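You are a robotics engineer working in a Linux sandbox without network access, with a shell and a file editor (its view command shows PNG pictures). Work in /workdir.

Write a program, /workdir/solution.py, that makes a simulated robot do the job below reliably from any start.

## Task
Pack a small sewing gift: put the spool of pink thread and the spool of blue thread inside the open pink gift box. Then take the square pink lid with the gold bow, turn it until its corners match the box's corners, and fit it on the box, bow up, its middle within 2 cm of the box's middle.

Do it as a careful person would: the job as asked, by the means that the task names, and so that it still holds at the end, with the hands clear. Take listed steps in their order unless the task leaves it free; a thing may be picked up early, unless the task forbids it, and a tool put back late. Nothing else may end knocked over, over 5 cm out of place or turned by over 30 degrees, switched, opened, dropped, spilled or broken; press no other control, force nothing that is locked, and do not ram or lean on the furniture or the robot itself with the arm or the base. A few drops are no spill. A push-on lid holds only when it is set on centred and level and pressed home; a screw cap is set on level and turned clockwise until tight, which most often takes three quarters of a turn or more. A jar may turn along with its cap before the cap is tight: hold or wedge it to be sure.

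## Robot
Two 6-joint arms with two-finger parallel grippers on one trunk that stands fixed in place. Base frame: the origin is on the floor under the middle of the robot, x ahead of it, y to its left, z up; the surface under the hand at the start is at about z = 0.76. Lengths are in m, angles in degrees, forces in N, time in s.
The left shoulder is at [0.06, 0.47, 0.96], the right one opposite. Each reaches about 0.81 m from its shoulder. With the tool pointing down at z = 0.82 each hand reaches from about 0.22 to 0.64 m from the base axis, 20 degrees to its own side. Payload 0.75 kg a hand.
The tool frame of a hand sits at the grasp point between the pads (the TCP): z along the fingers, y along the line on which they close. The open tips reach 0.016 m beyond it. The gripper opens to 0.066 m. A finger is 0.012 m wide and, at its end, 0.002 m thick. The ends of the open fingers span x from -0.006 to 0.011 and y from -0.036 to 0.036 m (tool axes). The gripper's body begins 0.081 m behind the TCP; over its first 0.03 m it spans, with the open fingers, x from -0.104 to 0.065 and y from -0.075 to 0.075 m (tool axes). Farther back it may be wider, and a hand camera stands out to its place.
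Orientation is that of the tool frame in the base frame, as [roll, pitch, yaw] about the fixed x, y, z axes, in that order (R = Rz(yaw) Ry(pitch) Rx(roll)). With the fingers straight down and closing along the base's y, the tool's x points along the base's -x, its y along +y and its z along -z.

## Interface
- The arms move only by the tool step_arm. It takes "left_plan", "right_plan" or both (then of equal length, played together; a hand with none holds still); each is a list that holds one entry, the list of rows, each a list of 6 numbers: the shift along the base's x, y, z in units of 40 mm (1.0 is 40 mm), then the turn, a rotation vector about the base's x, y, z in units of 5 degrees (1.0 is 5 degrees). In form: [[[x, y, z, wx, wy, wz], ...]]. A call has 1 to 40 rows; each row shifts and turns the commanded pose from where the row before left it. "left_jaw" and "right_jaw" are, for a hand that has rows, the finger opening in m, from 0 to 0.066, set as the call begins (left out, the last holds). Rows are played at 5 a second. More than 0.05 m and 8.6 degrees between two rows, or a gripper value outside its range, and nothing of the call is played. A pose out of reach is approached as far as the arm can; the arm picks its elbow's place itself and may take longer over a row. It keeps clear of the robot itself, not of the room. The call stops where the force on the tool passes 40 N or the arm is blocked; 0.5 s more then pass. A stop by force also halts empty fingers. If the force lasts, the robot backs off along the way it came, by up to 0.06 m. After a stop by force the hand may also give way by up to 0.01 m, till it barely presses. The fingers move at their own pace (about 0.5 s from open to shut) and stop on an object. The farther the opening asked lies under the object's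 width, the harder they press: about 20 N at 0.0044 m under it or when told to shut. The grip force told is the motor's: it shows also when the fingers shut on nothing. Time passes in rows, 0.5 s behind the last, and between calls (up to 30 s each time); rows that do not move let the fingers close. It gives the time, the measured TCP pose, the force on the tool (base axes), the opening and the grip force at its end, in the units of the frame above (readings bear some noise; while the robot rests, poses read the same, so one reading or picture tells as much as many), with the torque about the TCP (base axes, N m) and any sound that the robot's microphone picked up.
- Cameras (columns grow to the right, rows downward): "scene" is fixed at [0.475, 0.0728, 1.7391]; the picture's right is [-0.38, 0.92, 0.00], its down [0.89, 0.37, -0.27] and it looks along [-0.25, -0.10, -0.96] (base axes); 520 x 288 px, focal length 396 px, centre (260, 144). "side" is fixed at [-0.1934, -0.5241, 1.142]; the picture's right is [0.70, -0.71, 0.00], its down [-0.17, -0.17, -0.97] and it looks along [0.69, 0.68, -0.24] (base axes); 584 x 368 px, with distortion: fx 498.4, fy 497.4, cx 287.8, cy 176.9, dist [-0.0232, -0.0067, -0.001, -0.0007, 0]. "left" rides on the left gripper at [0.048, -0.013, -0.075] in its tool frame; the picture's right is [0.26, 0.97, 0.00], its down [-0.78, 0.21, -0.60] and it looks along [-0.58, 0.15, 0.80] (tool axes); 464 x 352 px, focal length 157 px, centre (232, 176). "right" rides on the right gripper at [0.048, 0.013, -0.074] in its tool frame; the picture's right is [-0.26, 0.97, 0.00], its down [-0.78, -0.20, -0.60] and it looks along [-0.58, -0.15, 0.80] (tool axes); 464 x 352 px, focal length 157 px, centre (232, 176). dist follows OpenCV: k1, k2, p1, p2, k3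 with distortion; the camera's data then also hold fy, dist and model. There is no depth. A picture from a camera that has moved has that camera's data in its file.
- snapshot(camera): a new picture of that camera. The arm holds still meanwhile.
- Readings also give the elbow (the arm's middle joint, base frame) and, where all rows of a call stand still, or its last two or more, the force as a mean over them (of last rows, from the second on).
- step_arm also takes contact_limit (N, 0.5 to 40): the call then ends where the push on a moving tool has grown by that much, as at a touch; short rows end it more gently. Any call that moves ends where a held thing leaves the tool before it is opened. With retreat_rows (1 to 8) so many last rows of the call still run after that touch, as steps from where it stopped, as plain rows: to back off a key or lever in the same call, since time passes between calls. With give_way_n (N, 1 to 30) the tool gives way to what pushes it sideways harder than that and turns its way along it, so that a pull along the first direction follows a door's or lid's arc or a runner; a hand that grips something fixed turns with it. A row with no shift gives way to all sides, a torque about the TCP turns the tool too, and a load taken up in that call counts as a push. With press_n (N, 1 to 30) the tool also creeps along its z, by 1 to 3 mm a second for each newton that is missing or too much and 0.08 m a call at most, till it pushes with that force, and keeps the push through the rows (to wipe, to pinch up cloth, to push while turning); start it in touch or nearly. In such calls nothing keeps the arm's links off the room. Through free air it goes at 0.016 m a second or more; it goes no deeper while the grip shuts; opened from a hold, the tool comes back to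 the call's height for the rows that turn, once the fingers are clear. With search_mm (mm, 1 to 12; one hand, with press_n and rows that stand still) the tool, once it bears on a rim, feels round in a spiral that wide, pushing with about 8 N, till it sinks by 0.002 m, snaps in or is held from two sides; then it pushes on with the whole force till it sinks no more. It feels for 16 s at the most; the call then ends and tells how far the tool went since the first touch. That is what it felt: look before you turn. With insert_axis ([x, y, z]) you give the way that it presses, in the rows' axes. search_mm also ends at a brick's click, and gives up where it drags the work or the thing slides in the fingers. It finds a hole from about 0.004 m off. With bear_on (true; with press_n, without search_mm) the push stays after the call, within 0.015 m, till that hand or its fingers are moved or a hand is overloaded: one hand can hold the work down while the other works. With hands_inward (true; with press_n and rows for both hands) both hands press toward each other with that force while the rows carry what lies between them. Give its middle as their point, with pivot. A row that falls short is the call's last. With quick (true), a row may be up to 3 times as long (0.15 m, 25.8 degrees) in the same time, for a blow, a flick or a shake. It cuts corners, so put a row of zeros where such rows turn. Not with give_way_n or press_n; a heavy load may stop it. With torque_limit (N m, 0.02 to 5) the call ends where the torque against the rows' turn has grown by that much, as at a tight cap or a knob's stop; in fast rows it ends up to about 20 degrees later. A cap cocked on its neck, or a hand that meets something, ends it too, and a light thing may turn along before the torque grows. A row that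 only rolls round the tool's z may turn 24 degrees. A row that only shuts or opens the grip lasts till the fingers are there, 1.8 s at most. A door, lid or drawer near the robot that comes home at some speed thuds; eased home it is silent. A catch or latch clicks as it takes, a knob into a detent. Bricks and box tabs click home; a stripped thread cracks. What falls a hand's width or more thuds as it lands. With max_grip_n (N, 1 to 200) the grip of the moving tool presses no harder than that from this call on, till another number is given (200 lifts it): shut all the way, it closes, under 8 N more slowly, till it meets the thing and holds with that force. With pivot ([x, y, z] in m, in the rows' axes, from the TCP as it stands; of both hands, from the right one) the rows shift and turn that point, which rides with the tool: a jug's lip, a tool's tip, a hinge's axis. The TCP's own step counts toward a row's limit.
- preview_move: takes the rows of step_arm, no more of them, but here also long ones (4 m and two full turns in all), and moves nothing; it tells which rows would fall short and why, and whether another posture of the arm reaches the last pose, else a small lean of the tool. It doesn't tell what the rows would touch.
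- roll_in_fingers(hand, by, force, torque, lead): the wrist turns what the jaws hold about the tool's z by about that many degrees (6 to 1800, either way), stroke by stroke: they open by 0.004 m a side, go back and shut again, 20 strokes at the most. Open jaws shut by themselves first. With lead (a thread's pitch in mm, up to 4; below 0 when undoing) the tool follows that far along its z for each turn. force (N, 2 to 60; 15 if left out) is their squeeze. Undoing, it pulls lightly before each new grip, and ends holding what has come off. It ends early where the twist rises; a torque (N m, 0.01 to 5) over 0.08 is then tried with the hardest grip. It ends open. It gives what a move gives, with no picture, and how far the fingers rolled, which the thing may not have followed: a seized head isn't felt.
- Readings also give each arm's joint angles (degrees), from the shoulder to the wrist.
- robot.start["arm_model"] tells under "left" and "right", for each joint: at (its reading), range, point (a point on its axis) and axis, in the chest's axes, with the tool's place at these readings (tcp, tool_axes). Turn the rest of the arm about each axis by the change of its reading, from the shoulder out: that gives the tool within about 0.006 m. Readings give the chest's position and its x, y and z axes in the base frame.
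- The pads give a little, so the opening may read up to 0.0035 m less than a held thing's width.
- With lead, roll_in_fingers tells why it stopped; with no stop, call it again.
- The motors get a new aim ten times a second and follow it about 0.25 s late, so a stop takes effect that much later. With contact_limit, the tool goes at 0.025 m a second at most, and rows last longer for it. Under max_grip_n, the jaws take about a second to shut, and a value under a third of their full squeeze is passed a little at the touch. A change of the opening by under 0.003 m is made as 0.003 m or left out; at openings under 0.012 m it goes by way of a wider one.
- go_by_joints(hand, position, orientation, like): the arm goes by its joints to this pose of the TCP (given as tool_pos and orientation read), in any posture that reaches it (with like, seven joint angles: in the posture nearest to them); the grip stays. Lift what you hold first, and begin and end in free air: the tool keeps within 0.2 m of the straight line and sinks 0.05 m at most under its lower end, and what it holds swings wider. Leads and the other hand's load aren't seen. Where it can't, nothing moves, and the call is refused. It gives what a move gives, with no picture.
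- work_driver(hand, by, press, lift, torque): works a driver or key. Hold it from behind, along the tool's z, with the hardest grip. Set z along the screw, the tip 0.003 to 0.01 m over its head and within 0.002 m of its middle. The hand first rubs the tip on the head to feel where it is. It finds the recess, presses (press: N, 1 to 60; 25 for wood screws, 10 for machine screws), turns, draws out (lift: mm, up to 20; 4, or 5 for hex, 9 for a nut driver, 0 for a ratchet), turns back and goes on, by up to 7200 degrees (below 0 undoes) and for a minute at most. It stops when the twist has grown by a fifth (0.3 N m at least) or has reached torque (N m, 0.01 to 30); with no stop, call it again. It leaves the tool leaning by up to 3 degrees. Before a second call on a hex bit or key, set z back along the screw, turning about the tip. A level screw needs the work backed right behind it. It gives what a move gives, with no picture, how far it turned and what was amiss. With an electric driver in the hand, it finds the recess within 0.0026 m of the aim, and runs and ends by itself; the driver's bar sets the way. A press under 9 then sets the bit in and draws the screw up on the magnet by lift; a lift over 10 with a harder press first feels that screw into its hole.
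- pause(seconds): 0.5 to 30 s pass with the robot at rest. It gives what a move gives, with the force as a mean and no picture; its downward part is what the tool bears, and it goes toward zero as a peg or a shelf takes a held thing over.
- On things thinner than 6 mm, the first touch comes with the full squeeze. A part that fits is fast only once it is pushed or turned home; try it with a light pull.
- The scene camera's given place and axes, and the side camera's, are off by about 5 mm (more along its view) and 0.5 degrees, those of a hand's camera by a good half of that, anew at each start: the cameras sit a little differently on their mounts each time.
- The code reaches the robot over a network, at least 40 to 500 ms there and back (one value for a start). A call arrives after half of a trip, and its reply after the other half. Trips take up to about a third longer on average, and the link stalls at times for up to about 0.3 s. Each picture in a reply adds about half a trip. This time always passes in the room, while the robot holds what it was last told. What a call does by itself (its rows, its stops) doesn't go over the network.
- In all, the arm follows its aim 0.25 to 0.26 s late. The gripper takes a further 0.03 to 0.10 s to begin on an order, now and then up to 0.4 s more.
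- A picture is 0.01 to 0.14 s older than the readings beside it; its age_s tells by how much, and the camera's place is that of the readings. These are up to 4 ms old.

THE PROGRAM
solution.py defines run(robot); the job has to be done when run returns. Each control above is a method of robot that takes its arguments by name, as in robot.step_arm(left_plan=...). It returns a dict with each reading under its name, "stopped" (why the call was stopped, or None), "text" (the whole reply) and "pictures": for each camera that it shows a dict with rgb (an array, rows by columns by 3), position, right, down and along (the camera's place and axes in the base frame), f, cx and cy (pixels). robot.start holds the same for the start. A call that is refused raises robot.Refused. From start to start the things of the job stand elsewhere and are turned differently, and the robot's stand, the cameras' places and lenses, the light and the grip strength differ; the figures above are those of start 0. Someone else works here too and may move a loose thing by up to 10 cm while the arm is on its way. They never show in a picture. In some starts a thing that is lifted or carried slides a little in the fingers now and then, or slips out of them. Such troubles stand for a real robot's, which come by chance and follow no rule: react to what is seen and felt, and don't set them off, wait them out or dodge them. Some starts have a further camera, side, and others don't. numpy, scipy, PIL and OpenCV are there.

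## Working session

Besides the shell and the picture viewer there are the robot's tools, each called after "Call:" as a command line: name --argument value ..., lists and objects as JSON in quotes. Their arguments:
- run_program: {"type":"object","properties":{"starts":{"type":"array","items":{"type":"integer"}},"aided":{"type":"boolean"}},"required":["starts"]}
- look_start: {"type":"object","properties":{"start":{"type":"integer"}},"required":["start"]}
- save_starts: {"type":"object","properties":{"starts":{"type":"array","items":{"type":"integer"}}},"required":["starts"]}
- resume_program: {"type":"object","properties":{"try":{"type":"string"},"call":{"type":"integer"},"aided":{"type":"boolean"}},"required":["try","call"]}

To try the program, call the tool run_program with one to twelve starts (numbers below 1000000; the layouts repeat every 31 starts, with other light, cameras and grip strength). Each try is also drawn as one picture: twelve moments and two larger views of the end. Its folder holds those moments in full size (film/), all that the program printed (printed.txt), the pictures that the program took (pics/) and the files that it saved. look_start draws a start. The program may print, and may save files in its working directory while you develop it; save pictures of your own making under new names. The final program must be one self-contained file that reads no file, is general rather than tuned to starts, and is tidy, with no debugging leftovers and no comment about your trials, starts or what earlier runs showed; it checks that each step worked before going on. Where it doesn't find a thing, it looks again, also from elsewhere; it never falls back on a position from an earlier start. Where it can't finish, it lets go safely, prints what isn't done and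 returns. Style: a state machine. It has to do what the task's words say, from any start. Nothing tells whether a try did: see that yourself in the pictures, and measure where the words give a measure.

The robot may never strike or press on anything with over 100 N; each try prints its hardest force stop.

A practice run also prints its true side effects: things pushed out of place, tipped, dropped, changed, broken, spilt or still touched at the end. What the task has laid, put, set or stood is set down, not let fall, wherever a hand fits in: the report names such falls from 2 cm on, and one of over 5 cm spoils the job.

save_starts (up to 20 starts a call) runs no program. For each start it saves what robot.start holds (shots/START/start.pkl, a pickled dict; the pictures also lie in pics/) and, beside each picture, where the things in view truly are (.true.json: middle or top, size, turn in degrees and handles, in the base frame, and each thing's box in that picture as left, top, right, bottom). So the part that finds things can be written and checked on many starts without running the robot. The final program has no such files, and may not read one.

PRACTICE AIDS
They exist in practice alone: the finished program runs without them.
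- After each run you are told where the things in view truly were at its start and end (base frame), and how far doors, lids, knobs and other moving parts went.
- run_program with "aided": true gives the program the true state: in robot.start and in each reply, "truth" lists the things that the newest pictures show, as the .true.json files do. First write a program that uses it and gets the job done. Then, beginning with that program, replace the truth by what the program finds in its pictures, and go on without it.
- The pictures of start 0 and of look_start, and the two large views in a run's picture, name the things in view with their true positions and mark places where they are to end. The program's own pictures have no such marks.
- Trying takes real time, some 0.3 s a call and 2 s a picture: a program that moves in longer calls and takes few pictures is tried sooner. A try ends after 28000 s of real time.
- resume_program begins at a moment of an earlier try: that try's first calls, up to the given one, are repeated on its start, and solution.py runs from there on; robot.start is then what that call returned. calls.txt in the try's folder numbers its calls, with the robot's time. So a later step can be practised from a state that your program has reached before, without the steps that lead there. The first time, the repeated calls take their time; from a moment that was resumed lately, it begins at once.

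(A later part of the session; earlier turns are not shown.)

View /workdir/v/m1.png

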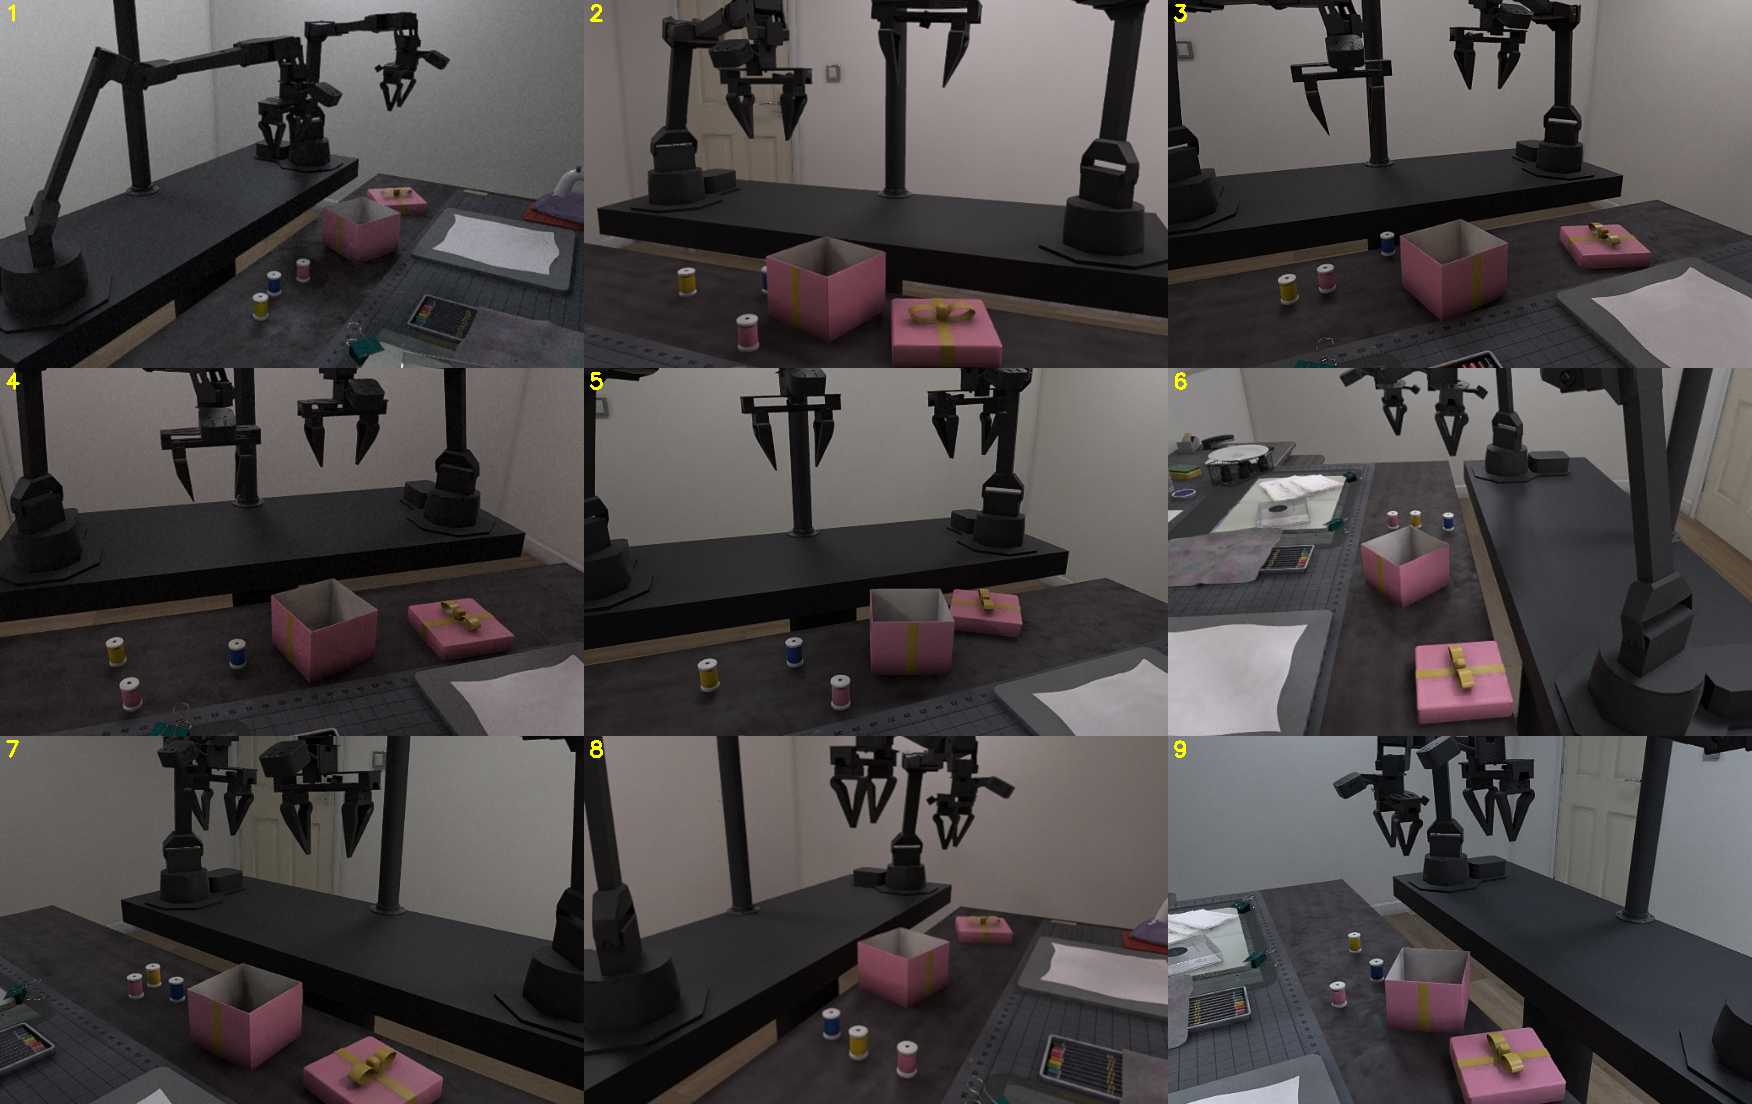

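View /workdir/v/m2.png

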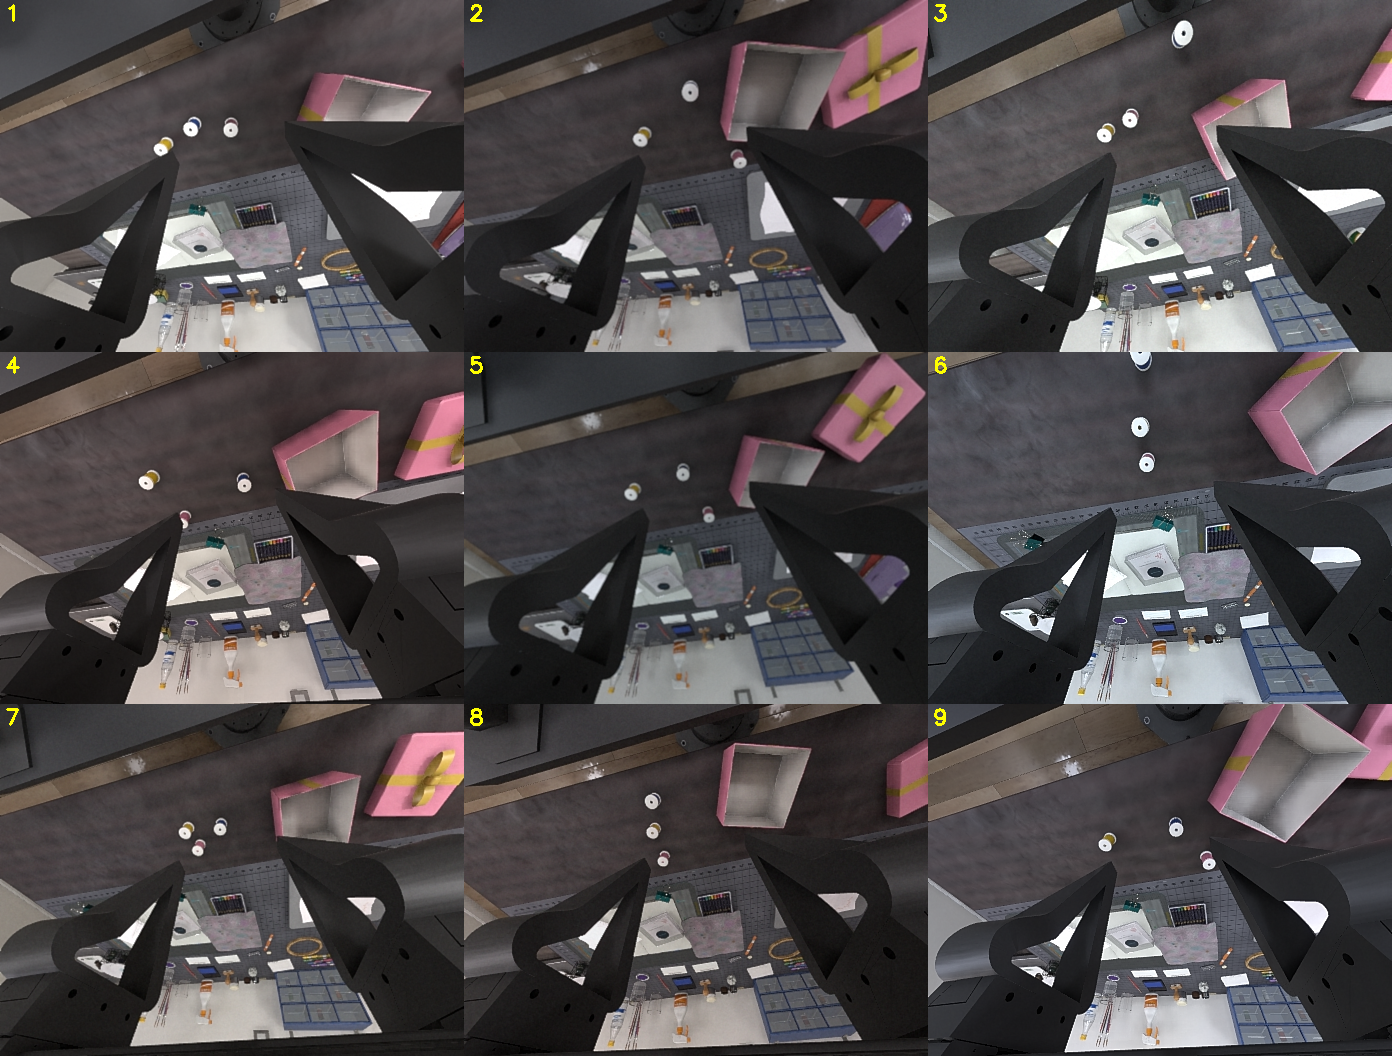

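View /workdir/v/m3.png

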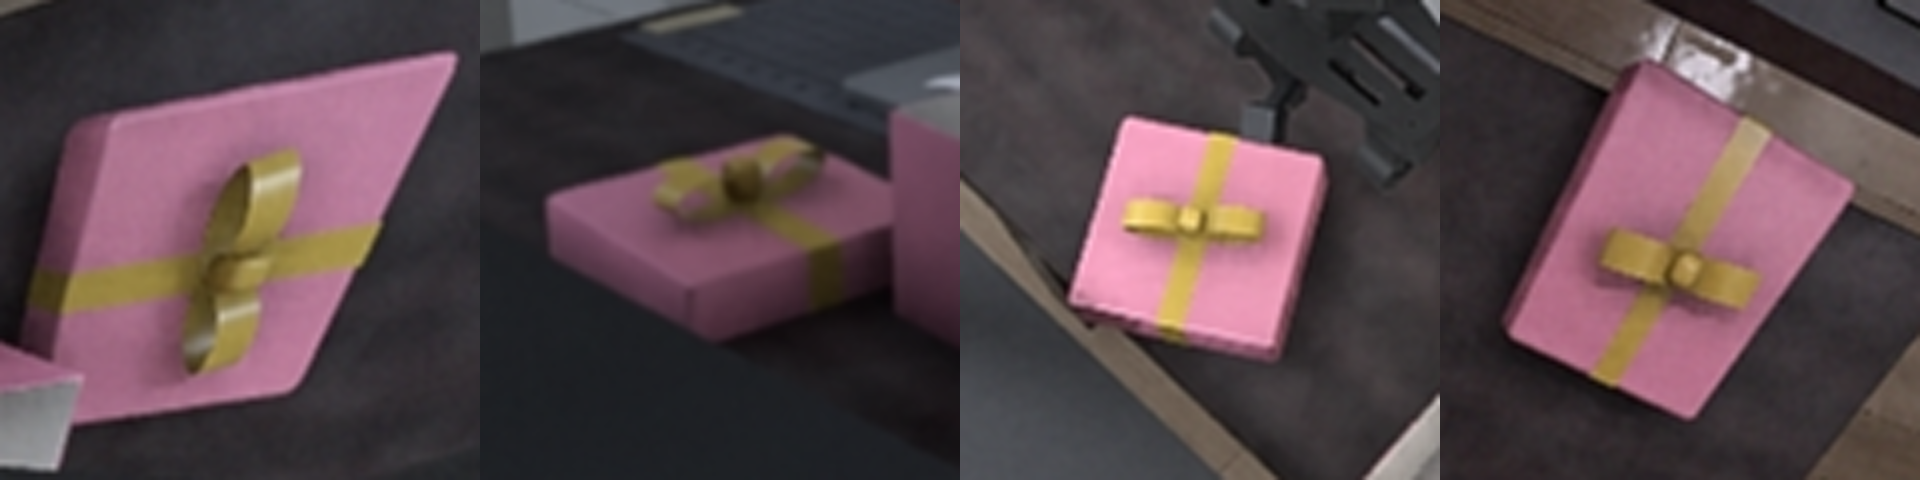

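```bash
cd /workdir; cat > solution.py <<'E'
import numpy as np, pickle, math
from scipy.spatial.transform import Rotation as Rot
LOG=[]
def pose(r,h): return np.array(r[h+'_tool_pos']), Rot.from_euler('xyz',r[h+'_orientation'],degrees=True)
def down(yaw,tilt=0,td=0):
    R=Rot.from_euler('xyz',[180,0,180+yaw],degrees=True)
    ax=np.array([math.sin(math.radians(td)),-math.cos(math.radians(td)),0])
    return Rot.from_rotvec(ax*math.radians(tilt))*R
def run(robot):
    r=robot.start
    cmd={h:pose(r,h) for h in ('left','right')}
    def mv(h,p,R=None,tag='',n=None,**kw):
        p0,R0=cmd[h]
        if R is None: R=R0
        d=np.array(p)-p0; w=(R*R0.inv()).as_rotvec(degrees=True)
        n=n or max(1,int(np.ceil(max(np.linalg.norm(d)/0.04,np.linalg.norm(w)/8))))
        rows=[list(np.r_[d/0.04,w/5]/n)]*n
        r=robot.step_arm(**{h+'_plan':[rows]},**kw)
        cmd[h]=(np.array(p,float),R)
        q,Q=pose(r,h)
        print(tag,'t',r['time_s'],'err mm',np.round((q-p)*1000,1),'rot',np.round((Q*R.inv()).as_rotvec(degrees=True),1),'F',r[h+'_force'],'open',r[h+'_opening'],r['stopped'],list(r.get('pictures',{})))
        LOG.append((tag,r))
        return r
    def snap(c,tag):
        r=robot.snapshot(camera=c); LOG.append((tag,r)); return r
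    for i in range(2): r=mv('right',cmd['right'][0],tag='zero')
    print(r['text']); print(list(r))
    mv('right',[0.3,-0.3,0.95],down(35),'hover')
    mv('right',[0.35,-0.05,0.93],down(55),'far')
    for ax in range(3):
        for s in [1]*5+[-1]*7:
            mv('right',cmd['right'][0]+np.eye(3)[ax]*0.002*s,tag=f'step{ax} {s}')
    mv('right',[0.3,-0.35,0.98],down(35),'hover')
    T={t['name']:t for t in robot.start['truth'] if 'centre' in t} if isinstance(robot.start['truth'],list) else None
    print(robot.start['truth'] if T is None else '')
    c=np.array(T['box lid']['centre'])
    for yaw,z,dx,tilt in [(-5,0.93,0.0,0),(-5,0.88,0,0),(-5,0.85,0.0,0),(-50,0.88,0.0,0),(-95,0.88,0.0,0),(-95,0.85,0.0,0)]:
        mv('left',[c[0]+dx,c[1],z],down(yaw,tilt,yaw),'lid')
        r=snap('left','lidpic')
    print(r['text'], list(r))
    mv('left',[c[0],c[1]+0.1,0.88],down(-95,50,-95),'lid'); snap('left','lidpic')
    mv('left',[c[0],c[1]+0.1,1.0],down(-50),'lid'); snap('scene','s'); snap('side','s')
    pickle.dump(LOG,open('log.pkl','wb'))
E
python3 - <<'E'
import json,glob,numpy as np
for s in range(31):
    th={}
    for f in glob.glob(f'shots/{s}/pics/*.true.json'):
        for t in json.load(open(f))['things']:
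            if 'centre' in t and t['name'] in ('box lid','gift box','thread spool'): th[(t['name'],tuple(t['centre']))]=t
    print(s,' '.join(f"{k[0][-3:]} L{np.hypot(k[1][0]-.06,k[1][1]-.47):.3f} R{np.hypot(k[1][0]-.06,k[1][1]+.47):.3f}" for k in sorted(th) if th[k]['yaw']!=-90 or 'spool' not in k[0]))
E
```

```text
0 lid L0.373 R0.737 box L0.544 R0.620 ool L0.631 R0.504 ool L0.740 R0.510
1 lid L0.310 R0.961 box L0.472 R0.683 ool L0.677 R0.410 ool L0.617 R0.486
2 lid L0.350 R0.772 box L0.480 R0.595 ool L0.578 R0.464 ool L0.603 R0.621
3 lid L0.369 R0.873 box L0.600 R0.583 ool L0.582 R0.427 ool L0.736 R0.375
4 lid L0.403 R0.828 box L0.565 R0.593 ool L0.693 R0.479 ool L0.870 R0.433
5 lid L0.304 R0.778 box L0.507 R0.613 ool L0.656 R0.430 ool L0.684 R0.549
6 lid L0.258 R0.841 box L0.536 R0.588 ool L0.730 R0.309 ool L0.806 R0.406
7 lid L0.340 R0.813 box L0.509 R0.613 ool L0.674 R0.445 ool L0.758 R0.426
8 lid L0.324 R0.868 box L0.581 R0.478 ool L0.781 R0.291 ool L0.855 R0.402
9 lid L0.346 R0.764 box L0.519 R0.583 ool L0.682 R0.482 ool L0.686 R0.592
10 lid L0.321 R0.750 box L0.547 R0.483 ool L0.685 R0.424 ool L0.767 R0.392
11 lid L0.357 R0.719 box L0.555 R0.604 ool L0.677 R0.471 ool L0.848 R0.369
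12 lid L0.217 R0.916 box L0.436 R0.601 ool L0.658 R0.356 ool L0.580 R0.481
13 lid L0.323 R0.765 box L0.565 R0.482 ool L0.823 R0.308 ool L0.731 R0.489
14 lid L0.317 R0.923 box L0.464 R0.625 ool L0.689 R0.439 ool L0.759 R0.439
15 lid L0.329 R0.838 box L0.590 R0.566 ool L0.786 R0.293 ool L0.816 R0.422
16 lid L0.298 R0.918 box L0.637 R0.535 ool L0.728 R0.380 ool L0.803 R0.480
17 lid L0.316 R0.915 box L0.408 R0.626 ool L0.613 R0.504 ool L0.754 R0.459
18 lid L0.278 R0.878 box L0.540 R0.636 ool L0.673 R0.412 ool L0.667 R0.588
19 lid L0.278 R0.808 box L0.548 R0.607 ool L0.769 R0.417 ool L0.759 R0.483
20 lid L0.353 R0.856 box L0.587 R0.582 ool L0.606 R0.398 ool L0.865 R0.364
21 lid L0.327 R0.874 box L0.462 R0.660 ool L0.680 R0.415 ool L0.654 R0.526
22 lid L0.256 R0.829 box L0.533 R0.616 ool L0.479 R0.524 ool L0.670 R0.505
23 lid L0.312 R0.787 box L0.441 R0.596 ool L0.699 R0.402 ool L0.763 R0.424
24 lid L0.276 R0.816 box L0.437 R0.626 ool L0.546 R0.454 ool L0.696 R0.481
25 lid L0.293 R0.778 box L0.490 R0.596 ool L0.717 R0.402 ool L0.685 R0.467
26 lid L0.422 R0.759 box L0.505 R0.532 ool L0.708 R0.372 ool L0.659 R0.443
27 lid L0.243 R0.905 box L0.450 R0.640 ool L0.550 R0.488
28 lid L0.345 R0.818 box L0.588 R0.530 ool L0.563 R0.449 ool L0.777 R0.491
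29 lid L0.306 R0.771 box L0.544 R0.551 ool L0.670 R0.469 ool L0.723 R0.519
30 lid L0.367 R0.819 box L0.522 R0.604 ool L0.671 R0.354 ool L0.659 R0.507
```

Call:
run_program --starts '[0]' --aided true

```text
start 0: the program ran to its end; ended at 53 s after 58 calls; force stops 0; side effects: none; picture: runs/003_start0/film.png
truly, at the start (base frame, m): thread spool middle [0.375, -0.077, 0.781], turned -67.0 degrees; gift box top [0.402, 0.047, 0.764], turned -5.0 degrees; thread spool middle [0.459, -0.153, 0.781], turned -172.0 degrees; box lid middle [0.332, 0.215, 0.786], turned -5.0 degrees; gift box middle [0.402, 0.047, 0.808], turned -5.0 degrees; thread spool middle [0.416, -0.27, 0.781], turned -90.0 degrees
truly, at the end (base frame, m): thread spool middle [0.375, -0.077, 0.781], turned -67.0 degrees; gift box top [0.402, 0.047, 0.764], turned -5.0 degrees; thread spool middle [0.459, -0.153, 0.781], turned -172.0 degrees; box lid middle [0.332, 0.215, 0.786], turned -5.0 degrees; gift box middle [0.402, 0.047, 0.808], turned -5.0 degrees; thread spool middle [0.416, -0.27, 0.781], turned -90.0 degrees; left clip lever middle [0.562, -0.352, 0.788], turned to -1.4 degrees (shut -29.0, open 20.0); binder clip middle [0.549, -0.344, 0.78], turned -123.0 degrees; orange stitched napkin middle [0.679, 0.197, 0.775], its own corners [[0.542, 0.321, 0.775], [0.55, 0.078, 0.775], [0.799, 0.082, 0.776], [0.791, 0.325, 0.775]], 100% lying open; felt pressing board middle [0.675, 0.2, 0.768], turned -90.0 degrees; napkin box lid middle [0.7, -0.407, 0.808], turned to -0.0 degrees (shut 0.0, open 150.0)
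truly, parts that move: left clip lever turns from -29 (shut) to 20 (open) degrees: -1.4 at the start, -1.4 to -1.4 on the way, -1.4 at the end; napkin box lid turns from 0 (shut) to 150 (open) degrees: -0 at the start, -0 to -0 on the way, -0 at the end
0.2] F [10.8, 15.9, 2.3] open 0.0659 None []
step1 -1 t 24.2 err mm [ -2.5  -1.2 -11.3] rot [-0.8  1.9 -0.2] F [12.2, 18.4, 2.3] open 0.0659 None []
step1 -1 t 25.1 err mm [ -2.4  -0.6 -13.2] rot [-0.9  2.  -0.1] F [13.0, 19.9, 1.2] open 0.0659 None []
step1 -1 t 25.9 err mm [ -2.8  -1.  -15.7] rot [-1.2  2.2 -0.1] F [14.0, 21.3, 0.3] open 0.0659 None []
step2 1 t 26.8 err mm [ -2.3  -1.5 -17.3] rot [-1.2  2.2 -0.1] F [9.5, 14.6, -3.5] open 0.0659 None []
step2 1 t 27.6 err mm [ -3.   -1.9 -17.9] rot [-1.3  2.2 -0.1] F [6.4, 10.4, -5.4] open 0.0659 None []
step2 1 t 28.6 err mm [ -3.4  -2.8 -19.2] rot [-1.4  2.3 -0.1] F [2.8, 5.9, -6.6] open 0.0659 None []
step2 1 t 29.4 err mm [ -3.8  -3.7 -20.3] rot [-1.6  2.5 -0.1] F [-1.4, -1.4, -8.7] open 0.0659 None []
step2 1 t 30.3 err mm [ -3.2  -3.3 -19.4] rot [-1.6  2.5 -0.1] F [-1.6, -1.0, -8.7] open 0.0659 None []
step2 -1 t 31.1 err mm [ -3.   -3.1 -17. ] rot [-1.5  2.4 -0.2] F [7.0, 11.5, -2.5] open 0.0659 None []
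step2 -1 t 32.0 err mm [ -2.5  -2.3 -14.8] rot [-1.2  2.2 -0.2] F [9.1, 13.5, -0.6] open 0.0659 None []
step2 -1 t 32.8 err mm [ -2.1  -1.7 -12.8] rot [-1.1  2.1 -0.2] F [10.7, 16.2, 0.2] open 0.0659 None []
step2 -1 t 33.7 err mm [ -2.   -1.7 -12. ] rot [-0.9  2.  -0.2] F [13.3, 19.6, 1.9] open 0.0659 None []
step2 -1 t 34.5 err mm [ -1.8  -1.5 -11.1] rot [-0.8  1.9 -0.2] F [12.1, 18.0, 1.3] open 0.0659 None []
step2 -1 t 35.4 err mm [ -2.3  -1.9 -11.5] rot [-0.8  1.9 -0.2] F [12.2, 16.9, 1.8] open 0.0659 None []
step2 -1 t 36.2 err mm [ -2.2  -1.9 -10. ] rot [-0.8  1.9 -0.2] F [12.2, 17.8, 1.7] open 0.0659 None []
hover t 38.5 err mm [0.6 1.6 2.2] rot [0.8 1.  0.3] F [11.3, 6.1, 1.1] open 0.0659 None []

lid t 40.1 err mm [-2.6  1.6  4.3] rot [0.  0.4 0. ] F [5.4, -5.8, 2.8] open 0.0659 None []
lid t 41.4 err mm [-1.2  1.9  8.2] rot [-0.7 -0.3 -0.1] F [0.5, -3.3, 5.1] open 0.0659 None []
lid t 42.5 err mm [-1.2  2.2  8.7] rot [-0.7 -0.3 -0.1] F [1.9, -2.0, 6.1] open 0.0659 None []
lid t 44.5 err mm [-6.1  4.6 -7.5] rot [0.6 2.1 0.2] F [-1.4, 1.1, -8.7] open 0.0659 None []
lid t 46.6 err mm [-4.5  4.9 -4.2] rot [0.8 2.3 0.4] F [-1.0, 0.5, -5.9] open 0.0659 None []
lid t 47.7 err mm [-0.6  2.1  9.2] rot [-0.3  1.1  0.2] F [1.8, -2.3, 5.3] open 0.0659 None []
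taken ['stopped', 'text', 'taken', 'truth', 'pictures']
lid t 50.0 err mm [-0.4  0.4  6.7] rot [ 0.3  0.2 -1. ] F [2.0, -0.6, 3.3] open 0.0659 None []
lid t 52.6 err mm [-2.1  2.3  3.7] rot [-1.  1. -0.] F [-9.0, 5.8, -5.4] open 0.0659 None []
```

```bash
cd /workdir; ls runs/003_start0 runs/003_start0/pics; head -c 7000 runs/003_start0/printed.txt; head -5 runs/003_start0/calls.txt | cut -c1-300
```

```text
runs/003_start0:
calls.txt
film
film.png
log.pkl
pics
printed.txt
solution.py

runs/003_start0/pics:
000_left.json
000_left.png
000_right.json
000_right.png
000_scene.json
000_scene.png
000_side.json
000_side.png
050_left.json
050_left.png
053_left.json
053_left.png
055_left.json
055_left.png
057_left.json
057_left.png
060_left.json
060_left.png
062_left.json
062_left.png
064_left.json
064_left.png
067_scene.json
067_scene.png
068_side.json
068_side.png
zero t 0.8 err mm [-0.2  0.2  0. ] rot [0.  0.  0.1] F [-1.4, -1.9, -1.7] open 0.0659 None []
zero t 1.7 err mm [-0.1  0.2  0.1] rot [0.  0.  0.1] F [-1.6, -1.6, -1.6] open 0.0659 None []
time_s: 1.7
left_tool_pos: [0.2684, 0.1111, 1.0842]
left_orientation: [179.4, -0.4, 179.9]
left_force: [-2.7, 4.0, -3.3]
left_mean force: [-2.68, 4.5, -3.9]
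left_torque: [-0.29, -0.25, 0.08]
left_opening: 0.0659
left_grasp_force: 0.1
left_joint angles: [59.9, 12.0, 0.0, 69.8, 0.1, 98.9, 59.7]
left_elbow: [0.1209, 0.3659, 1.2412]
right_tool_pos: [0.274, -0.0955, 1.0704]
right_orientation: [-179.4, -0.4, -179.9]
right_force: [-1.6, -1.6, -1.6]
right_mean force: [-1.25, -2.0, -1.37]
right_torque: [-0.17, -0.03, -0.03]
right_opening: 0.0659
right_grasp_force: 0.0
right_joint angles: [60.2, 15.1, 0.0, 68.0, 0.1, 97.6, 60.1]
right_elbow: [0.127, -0.3522, 1.234]
right joints allow a turn about the tool's z of: [110.0, -230.0]
chest position: [0.0, -0.0001, 0.96]
chest axes: [[1.0, 0.0, 0.0], [0.0, 1.0, 0.0], [0.0, 0.0, 1.0]]
['stopped', 'text', 'time_s', 'left_tool_pos', 'left_orientation', 'left_force', 'left_mean force', 'left_torque', 'left_opening', 'left_grasp_force', 'left_joint angles', 'left_elbow', 'right_tool_pos', 'right_orientation', 'right_force', 'right_mean force', 'right_torque', 'right_opening', 'right_grasp_force', 'right_joint angles', 'right_elbow', "right joints allow a turn about the tool's z of", 'chest position', 'chest axes', 'truth', 'pictures']
hover t 3.5 err mm [-3.3 -0.1  0.9] rot [ 0.2  1.3 -0. ] F [11.2, 8.3, 1.1] open 0.0659 None []
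far t 5.5 err mm [-2.1 -7.1  1. ] rot [ 0.2  1.  -0.4] F [-12.9, -17.4, -4.3] open 0.0659 None []
step0 1 t 6.4 err mm [-2.4 -5.1  1. ] rot [ 0.3  1.1 -0.3] F [-14.5, -19.1, -3.8] open 0.0659 None []
step0 1 t 7.3 err mm [-3.2 -3.6  1. ] rot [ 0.3  1.1 -0.1] F [-14.4, -19.8, -4.2] open 0.0659 None []
step0 1 t 8.1 err mm [-3.3 -3.6  1.2] rot [ 0.3  1.1 -0.1] F [-13.4, -18.6, -4.8] open 0.0659 None []
step0 1 t 9.0 err mm [-3.8 -3.1  0.4] rot [ 0.3  1.1 -0.1] F [-14.3, -19.0, -4.7] open 0.0659 None []
step0 1 t 9.8 err mm [-3.6 -2.7  0.7] rot [ 0.3  1.1 -0.1] F [-14.3, -19.6, -3.7] open 0.0659 None []
step0 -1 t 10.7 err mm [-1.5 -2.6  0.8] rot [ 0.3  1.1 -0.2] F [-9.2, -12.9, -2.0] open 0.0659 None []
step0 -1 t 11.5 err mm [ 0.6 -2.4  0.6] rot [ 0.4  1.1 -0.1] F [5.7, 6.1, 5.9] open 0.0659 None []
step0 -1 t 12.4 err mm [ 0.4 -2.3 -1.1] rot [ 0.2  1.2 -0. ] F [7.2, 9.7, 4.7] open 0.0659 None []
step0 -1 t 13.2 err mm [ 0.  -3.  -4.2] rot [-0.1  1.4 -0.1] F [8.9, 11.8, 4.6] open 0.0659 None []
step0 -1 t 14.1 err mm [ 0.2 -2.8 -5.6] rot [-0.3  1.5 -0. ] F [9.7, 13.3, 4.3] open 0.0659 None []
step0 -1 t 14.9 err mm [-0.5 -3.4 -9. ] rot [-0.5  1.7 -0. ] F [11.3, 15.6, 3.0] open 0.0659 None []
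step0 -1 t 15.8 err mm [ -0.7  -2.9 -10.4] rot [-0.7  1.8 -0. ] F [10.6, 17.1, 1.9] open 0.0659 None []
step1 1 t 16.6 err mm [ -1.9  -4.3 -10.5] rot [-0.7  1.8 -0.1] F [-3.7, -7.4, -6.0] open 0.0659 None []
step1 1 t 17.5 err mm [-2.1 -5.2 -9. ] rot [-0.6  1.8 -0.1] F [-7.8, -11.9, -6.2] open 0.0659 None []
step1 1 t 18.3 err mm [-1.6 -4.1 -4.3] rot [-0.1  1.4 -0.1] F [-11.1, -15.7, -4.0] open 0.0659 None []
step1 1 t 19.1 err mm [-1.6 -4.1 -1.2] rot [ 0.1  1.2 -0.1] F [-12.8, -18.4, -4.4] open 0.0659 None []
step1 1 t 20.0 err mm [-1.3 -3.6  0.3] rot [ 0.3  1.1 -0.1] F [-13.9, -21.0, -4.2] open 0.0659 None []
step1 -1 t 20.9 err mm [-1.3 -1.5  0.2] rot [ 0.3  1.1 -0.1] F [1.6, 1.5, 2.9] open 0.0659 None []
step1 -1 t 21.7 err mm [-2.2 -1.  -2.3] rot [ 0.1  1.3 -0.1] F [6.3, 10.7, 5.2] open 0.0659 None []
step1 -1 t 22.6 err mm [-2.8 -0.3 -4.8] rot [-0.2  1.5 -0.1] F [7.9, 13.1, 4.1] open 0.0659 None []
step1 -1 t 23.4 err mm [-3.  -0.8 -8.2] rot [-0.5  1.7 -0.2] F [10.8, 15.9, 2.3] open 0.0659 None []
step1 -1 t 24.2 err mm [ -2.5  -1.2 -11.3] rot [-0.8  1.9 -0.2] F [12.2, 18.4, 2.3] open 0.0659 None []
step1 -1 t 25.1 err mm [ -2.4  -0.6 -13.2] rot [-0.9  2.  -0.1] F [13.0, 19.9, 1.2] open 0.0659 None []
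step1 -1 t 25.9 err mm [ -2.8  -1.  -15.7] rot [-1.2  2.2 -0.1] F [14.0, 21.3, 0.3] open 0.0659 None []
step2 1 t 26.8 err mm [ -2.3  -1.5 -17.3] rot [-1.2  2.2 -0.1] F [9.5, 14.6, -3.5] open 0.0659 None []
step2 1 t 27.6 err mm [ -3.   -1.9 -17.9] rot [-1.3  2.2 -0.1] F [6.4, 10.4, -5.4] open 0.0659 None []
step2 1 t 28.6 err mm [ -3.4  -2.8 -19.2] rot [-1.4  2.3 -0.1] F [2.8, 5.9, -6.6] open 0.0659 None []
step2 1 t 29.4 err mm [ -3.8  -3.7 -20.3] rot [-1.6  2.5 -0.1] F [-1.4, -1.4, -8.7] open 0.0659 None []
step2 1 t 30.3 err mm [ -3.2  -3.3 -19.4] rot [-1.6  2.5 -0.1] F [-1.6, -1.0, -8.7] open 0.0659 None []
step2 -1 t 31.1 err mm [ -3.   -3.1 -17. ] rot [-1.5  2.4 -0.2] F [7.0, 11.5, -2.5] open 0.0659 None []
step2 -1 t 32.0 err mm [ -2.5  -2.3 -14.8] rot [-1.2  2.2 -0.2] F [9.1, 13.5, -0.6] open 0.0659 None []
step2 -1 t 32.8 err mm [ -2.1  -1.7 -12.8] rot [-1.1  2.1 -0.2] F [10.7, 16.2, 0.2] open 0.0659 None []
step2 -1 t 33.7 err mm [ -2.   -1.7 -12. ] rot [-0.9  2.  -0.2] F [13.3, 19.6, 1.9] open 0.0659 None []
step2 -1 t 34.5 err mm [ -1.8  -1.5 -11.1] rot [-0.8  1.9 -0.2] F [12.1, 18.0, 1.3] open 0.0659 None []
step2 -1 t 35.4 err mm [ -2.3  -1.9 -11.5] rot [-0.8  1.9 -0.2] F [12.2, 16.9, 1.8] open 0.0659 None []
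step2 -1 t 36.2 err mm [ -2.2  -1.9 -10. ] rot [-0.8  1.9 -0.2] F [12.2, 17.8, 1.7] open 0.0659 None []
hover t 38.5 err mm [0.6 1.6 2.2] rot [0.8 1.  0.3] F [11.3, 6.1, 1.1] open 0.0659 None []

lid t 40.1 err mm [-2.6  1.6  4.3] rot [0.  0.4 0. ] F [5.4, -5.8, 2.8] open 0.0659 None []
lid t 41.4 err mm [-1.2  1.9  8.2] rot [-0.7 -0.3 -0.1] F [0.5, -3.3, 5.1] open 0.0659 None []
lid t 42.5 err mm [-1.2  2.2  8.7] rot [-0.7 -0.3 -0.1] F [1.9, -2.0, 6.1] open 0.0659 None []
lid t 44.5 err mm [-6.1  4.6 -7.5] rot [0.6 2.1 0.2] F [-1.4, 1.1, -8.7] open 0.0659 None []
lid t 46.6 err mm [-4.5  4.9 -4.2] rot [0.8 2.3 0.4] F [-1.0, 0.5, -5.9] open 0.0659 None []
lid t 47.7 err mm [-0.6  2.1  9.2] rot [-0.3  1.1  0.2] F [1.8, -2.3, 5.3] open 0.0659 None []
taken ['stopped', 'text', 'taken', 'truth', 'pictures']
lid t 50.0 err mm [-0.4  0.4  6.7] rot [ 0.3  0.2 -1. ] F [2.0, -0.6, 3.3] open 0.0659 None []
lid t 52.6 err mm [-2.1  2.3  3.7] rot [-1.  1. -0.] F [-9.0, 5.8, -5.4] open 0.0659 None []
1 0.8 s step_arm
2 1.7 s step_arm
3 3.5 s step_arm
4 5.5 s step_arm
5 6.4 s step_arm
```

```bash
cd /workdir; cat > tile.py <<'E'
import sys,cv2,numpy as np
out,cols,sc=sys.argv[1],int(sys.argv[2]),float(sys.argv[3])
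ims=[]
for f in sys.argv[4:]:
    im=cv2.imread(f); im=cv2.resize(im,None,fx=sc,fy=sc,interpolation=cv2.INTER_CUBIC if sc>1 else cv2.INTER_AREA)
    cv2.putText(im,f.split('/')[-1][:-4],(5,15),0,0.5,(0,255,255),1); ims.append(im)
H=max(i.shape[0] for i in ims);W=max(i.shape[1] for i in ims)
ims=[cv2.copyMakeBorder(i,0,H-i.shape[0],0,W-i.shape[1],0) for i in ims]
while len(ims)%cols: ims.append(np.zeros_like(ims[0]))
cv2.imwrite(out,np.vstack([np.hstack(ims[i:i+cols]) for i in range(0,len(ims),cols)]))
E
P=runs/003_start0/pics; python3 tile.py v/t.png 3 1.2 $P/050_left.png $P/055_left.png $P/057_left.png $P/060_left.png $P/062_left.png $P/064_left.png
python3 - <<'E'
import pickle,numpy as np
L=pickle.load(open('/workdir/runs/003_start0/log.pkl','rb'))
r=[x for t,x in L if t=='lidpic'][1]
print({k:v for k,v in r.items() if k not in('pictures',)}); print({k:v for k,v in r['pictures']['left'].items() if k!='rgb'})
E
```

```text
{'stopped': None, 'text': 'taken', 'taken': '', 'truth': [{'name': 'thread spool', 'centre': [0.375, -0.077, 0.781], 'size': [0.028, 0.028, 0.043], 'yaw': -67.0, 'tilt': 0, 'foot_top_z': [0.76, 0.803]}, {'name': 'gift box', 'top': [0.402, 0.047, 0.764], 'size': [0.124, 0.124], 'yaw': -5.0}, {'name': 'thread spool', 'centre': [0.459, -0.153, 0.781], 'size': [0.028, 0.028, 0.043], 'yaw': -172.0, 'tilt': 0, 'foot_top_z': [0.76, 0.803]}, {'name': 'box lid', 'centre': [0.332, 0.215, 0.786], 'size': [0.139, 0.139, 0.052], 'yaw': -5.0, 'tilt': 0, 'foot_top_z': [0.76, 0.812]}, {'name': 'gift box', 'centre': [0.402, 0.047, 0.808], 'size': [0.131, 0.131, 0.097], 'yaw': -5.0, 'tilt': 0, 'foot_top_z': [0.76, 0.857]}, {'name': 'thread spool', 'centre': [0.416, -0.27, 0.781], 'size': [0.028, 0.028, 0.043], 'yaw': -90.0, 'tilt': 0, 'foot_top_z': [0.76, 0.803]}, {'name':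 'left clip lever', 'centre': [0.562, -0.352, 0.788], 'moves': 'turns', 'axis': [-0.54, -0.84, 0.0], 'pivot': [0.551, -0.345, 0.792], 'now': -1.4, 'shut_open': [-29.0, 20.0]}, {'name': 'binder clip', 'centre': [0.549, -0.344, 0.78], 'size': [0.049, 0.065, 0.025], 'yaw': -123.0, 'tilt': 0, 'foot_top_z': [0.767, 0.792]}, {'name': 'felt pressing board', 'centre': [0.675, 0.2, 0.768], 'size': [0.34, 0.33, 0.012], 'yaw': -90.0, 'tilt': 0, 'foot_top_z': [0.762, 0.774]}, {'name': 'orange stitched napkin', 'centre': [0.679, 0.197, 0.775], 'corners': [[0.799, 0.082, 0.776], [0.791, 0.325, 0.775], [0.542, 0.321, 0.775], [0.55, 0.078, 0.775]], 'top_z': 0.778, 'own_corners': [[0.542, 0.321, 0.775], [0.55, 0.078, 0.775], [0.799, 0.082, 0.776], [0.791, 0.325, 0.775]], 'lies_open': 1.0}, {'name': 'napkin box lid', 'centre': [0.7, -0.407, 0.808], 'handles': [[0.64, -0.421, 0.805]], 'moves': 'turns', 'axis': [-0.24, 0.97, 0.0], 'pivot': [0.767, -0.39, 0.809], 'now': -0.0, 'shut_open': [0.0, 150.0]}]}
{'position': array([0.281 , 0.2088, 0.9629]), 'right': array([-0.169 ,  0.9855, -0.0135]), 'down': array([0.7882, 0.1434, 0.5986]), 'along': array([ 0.5918,  0.0905, -0.801 ]), 'f': 157.1, 'cx': 232.0, 'cy': 176.0, 'age_s': 0.035}
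```

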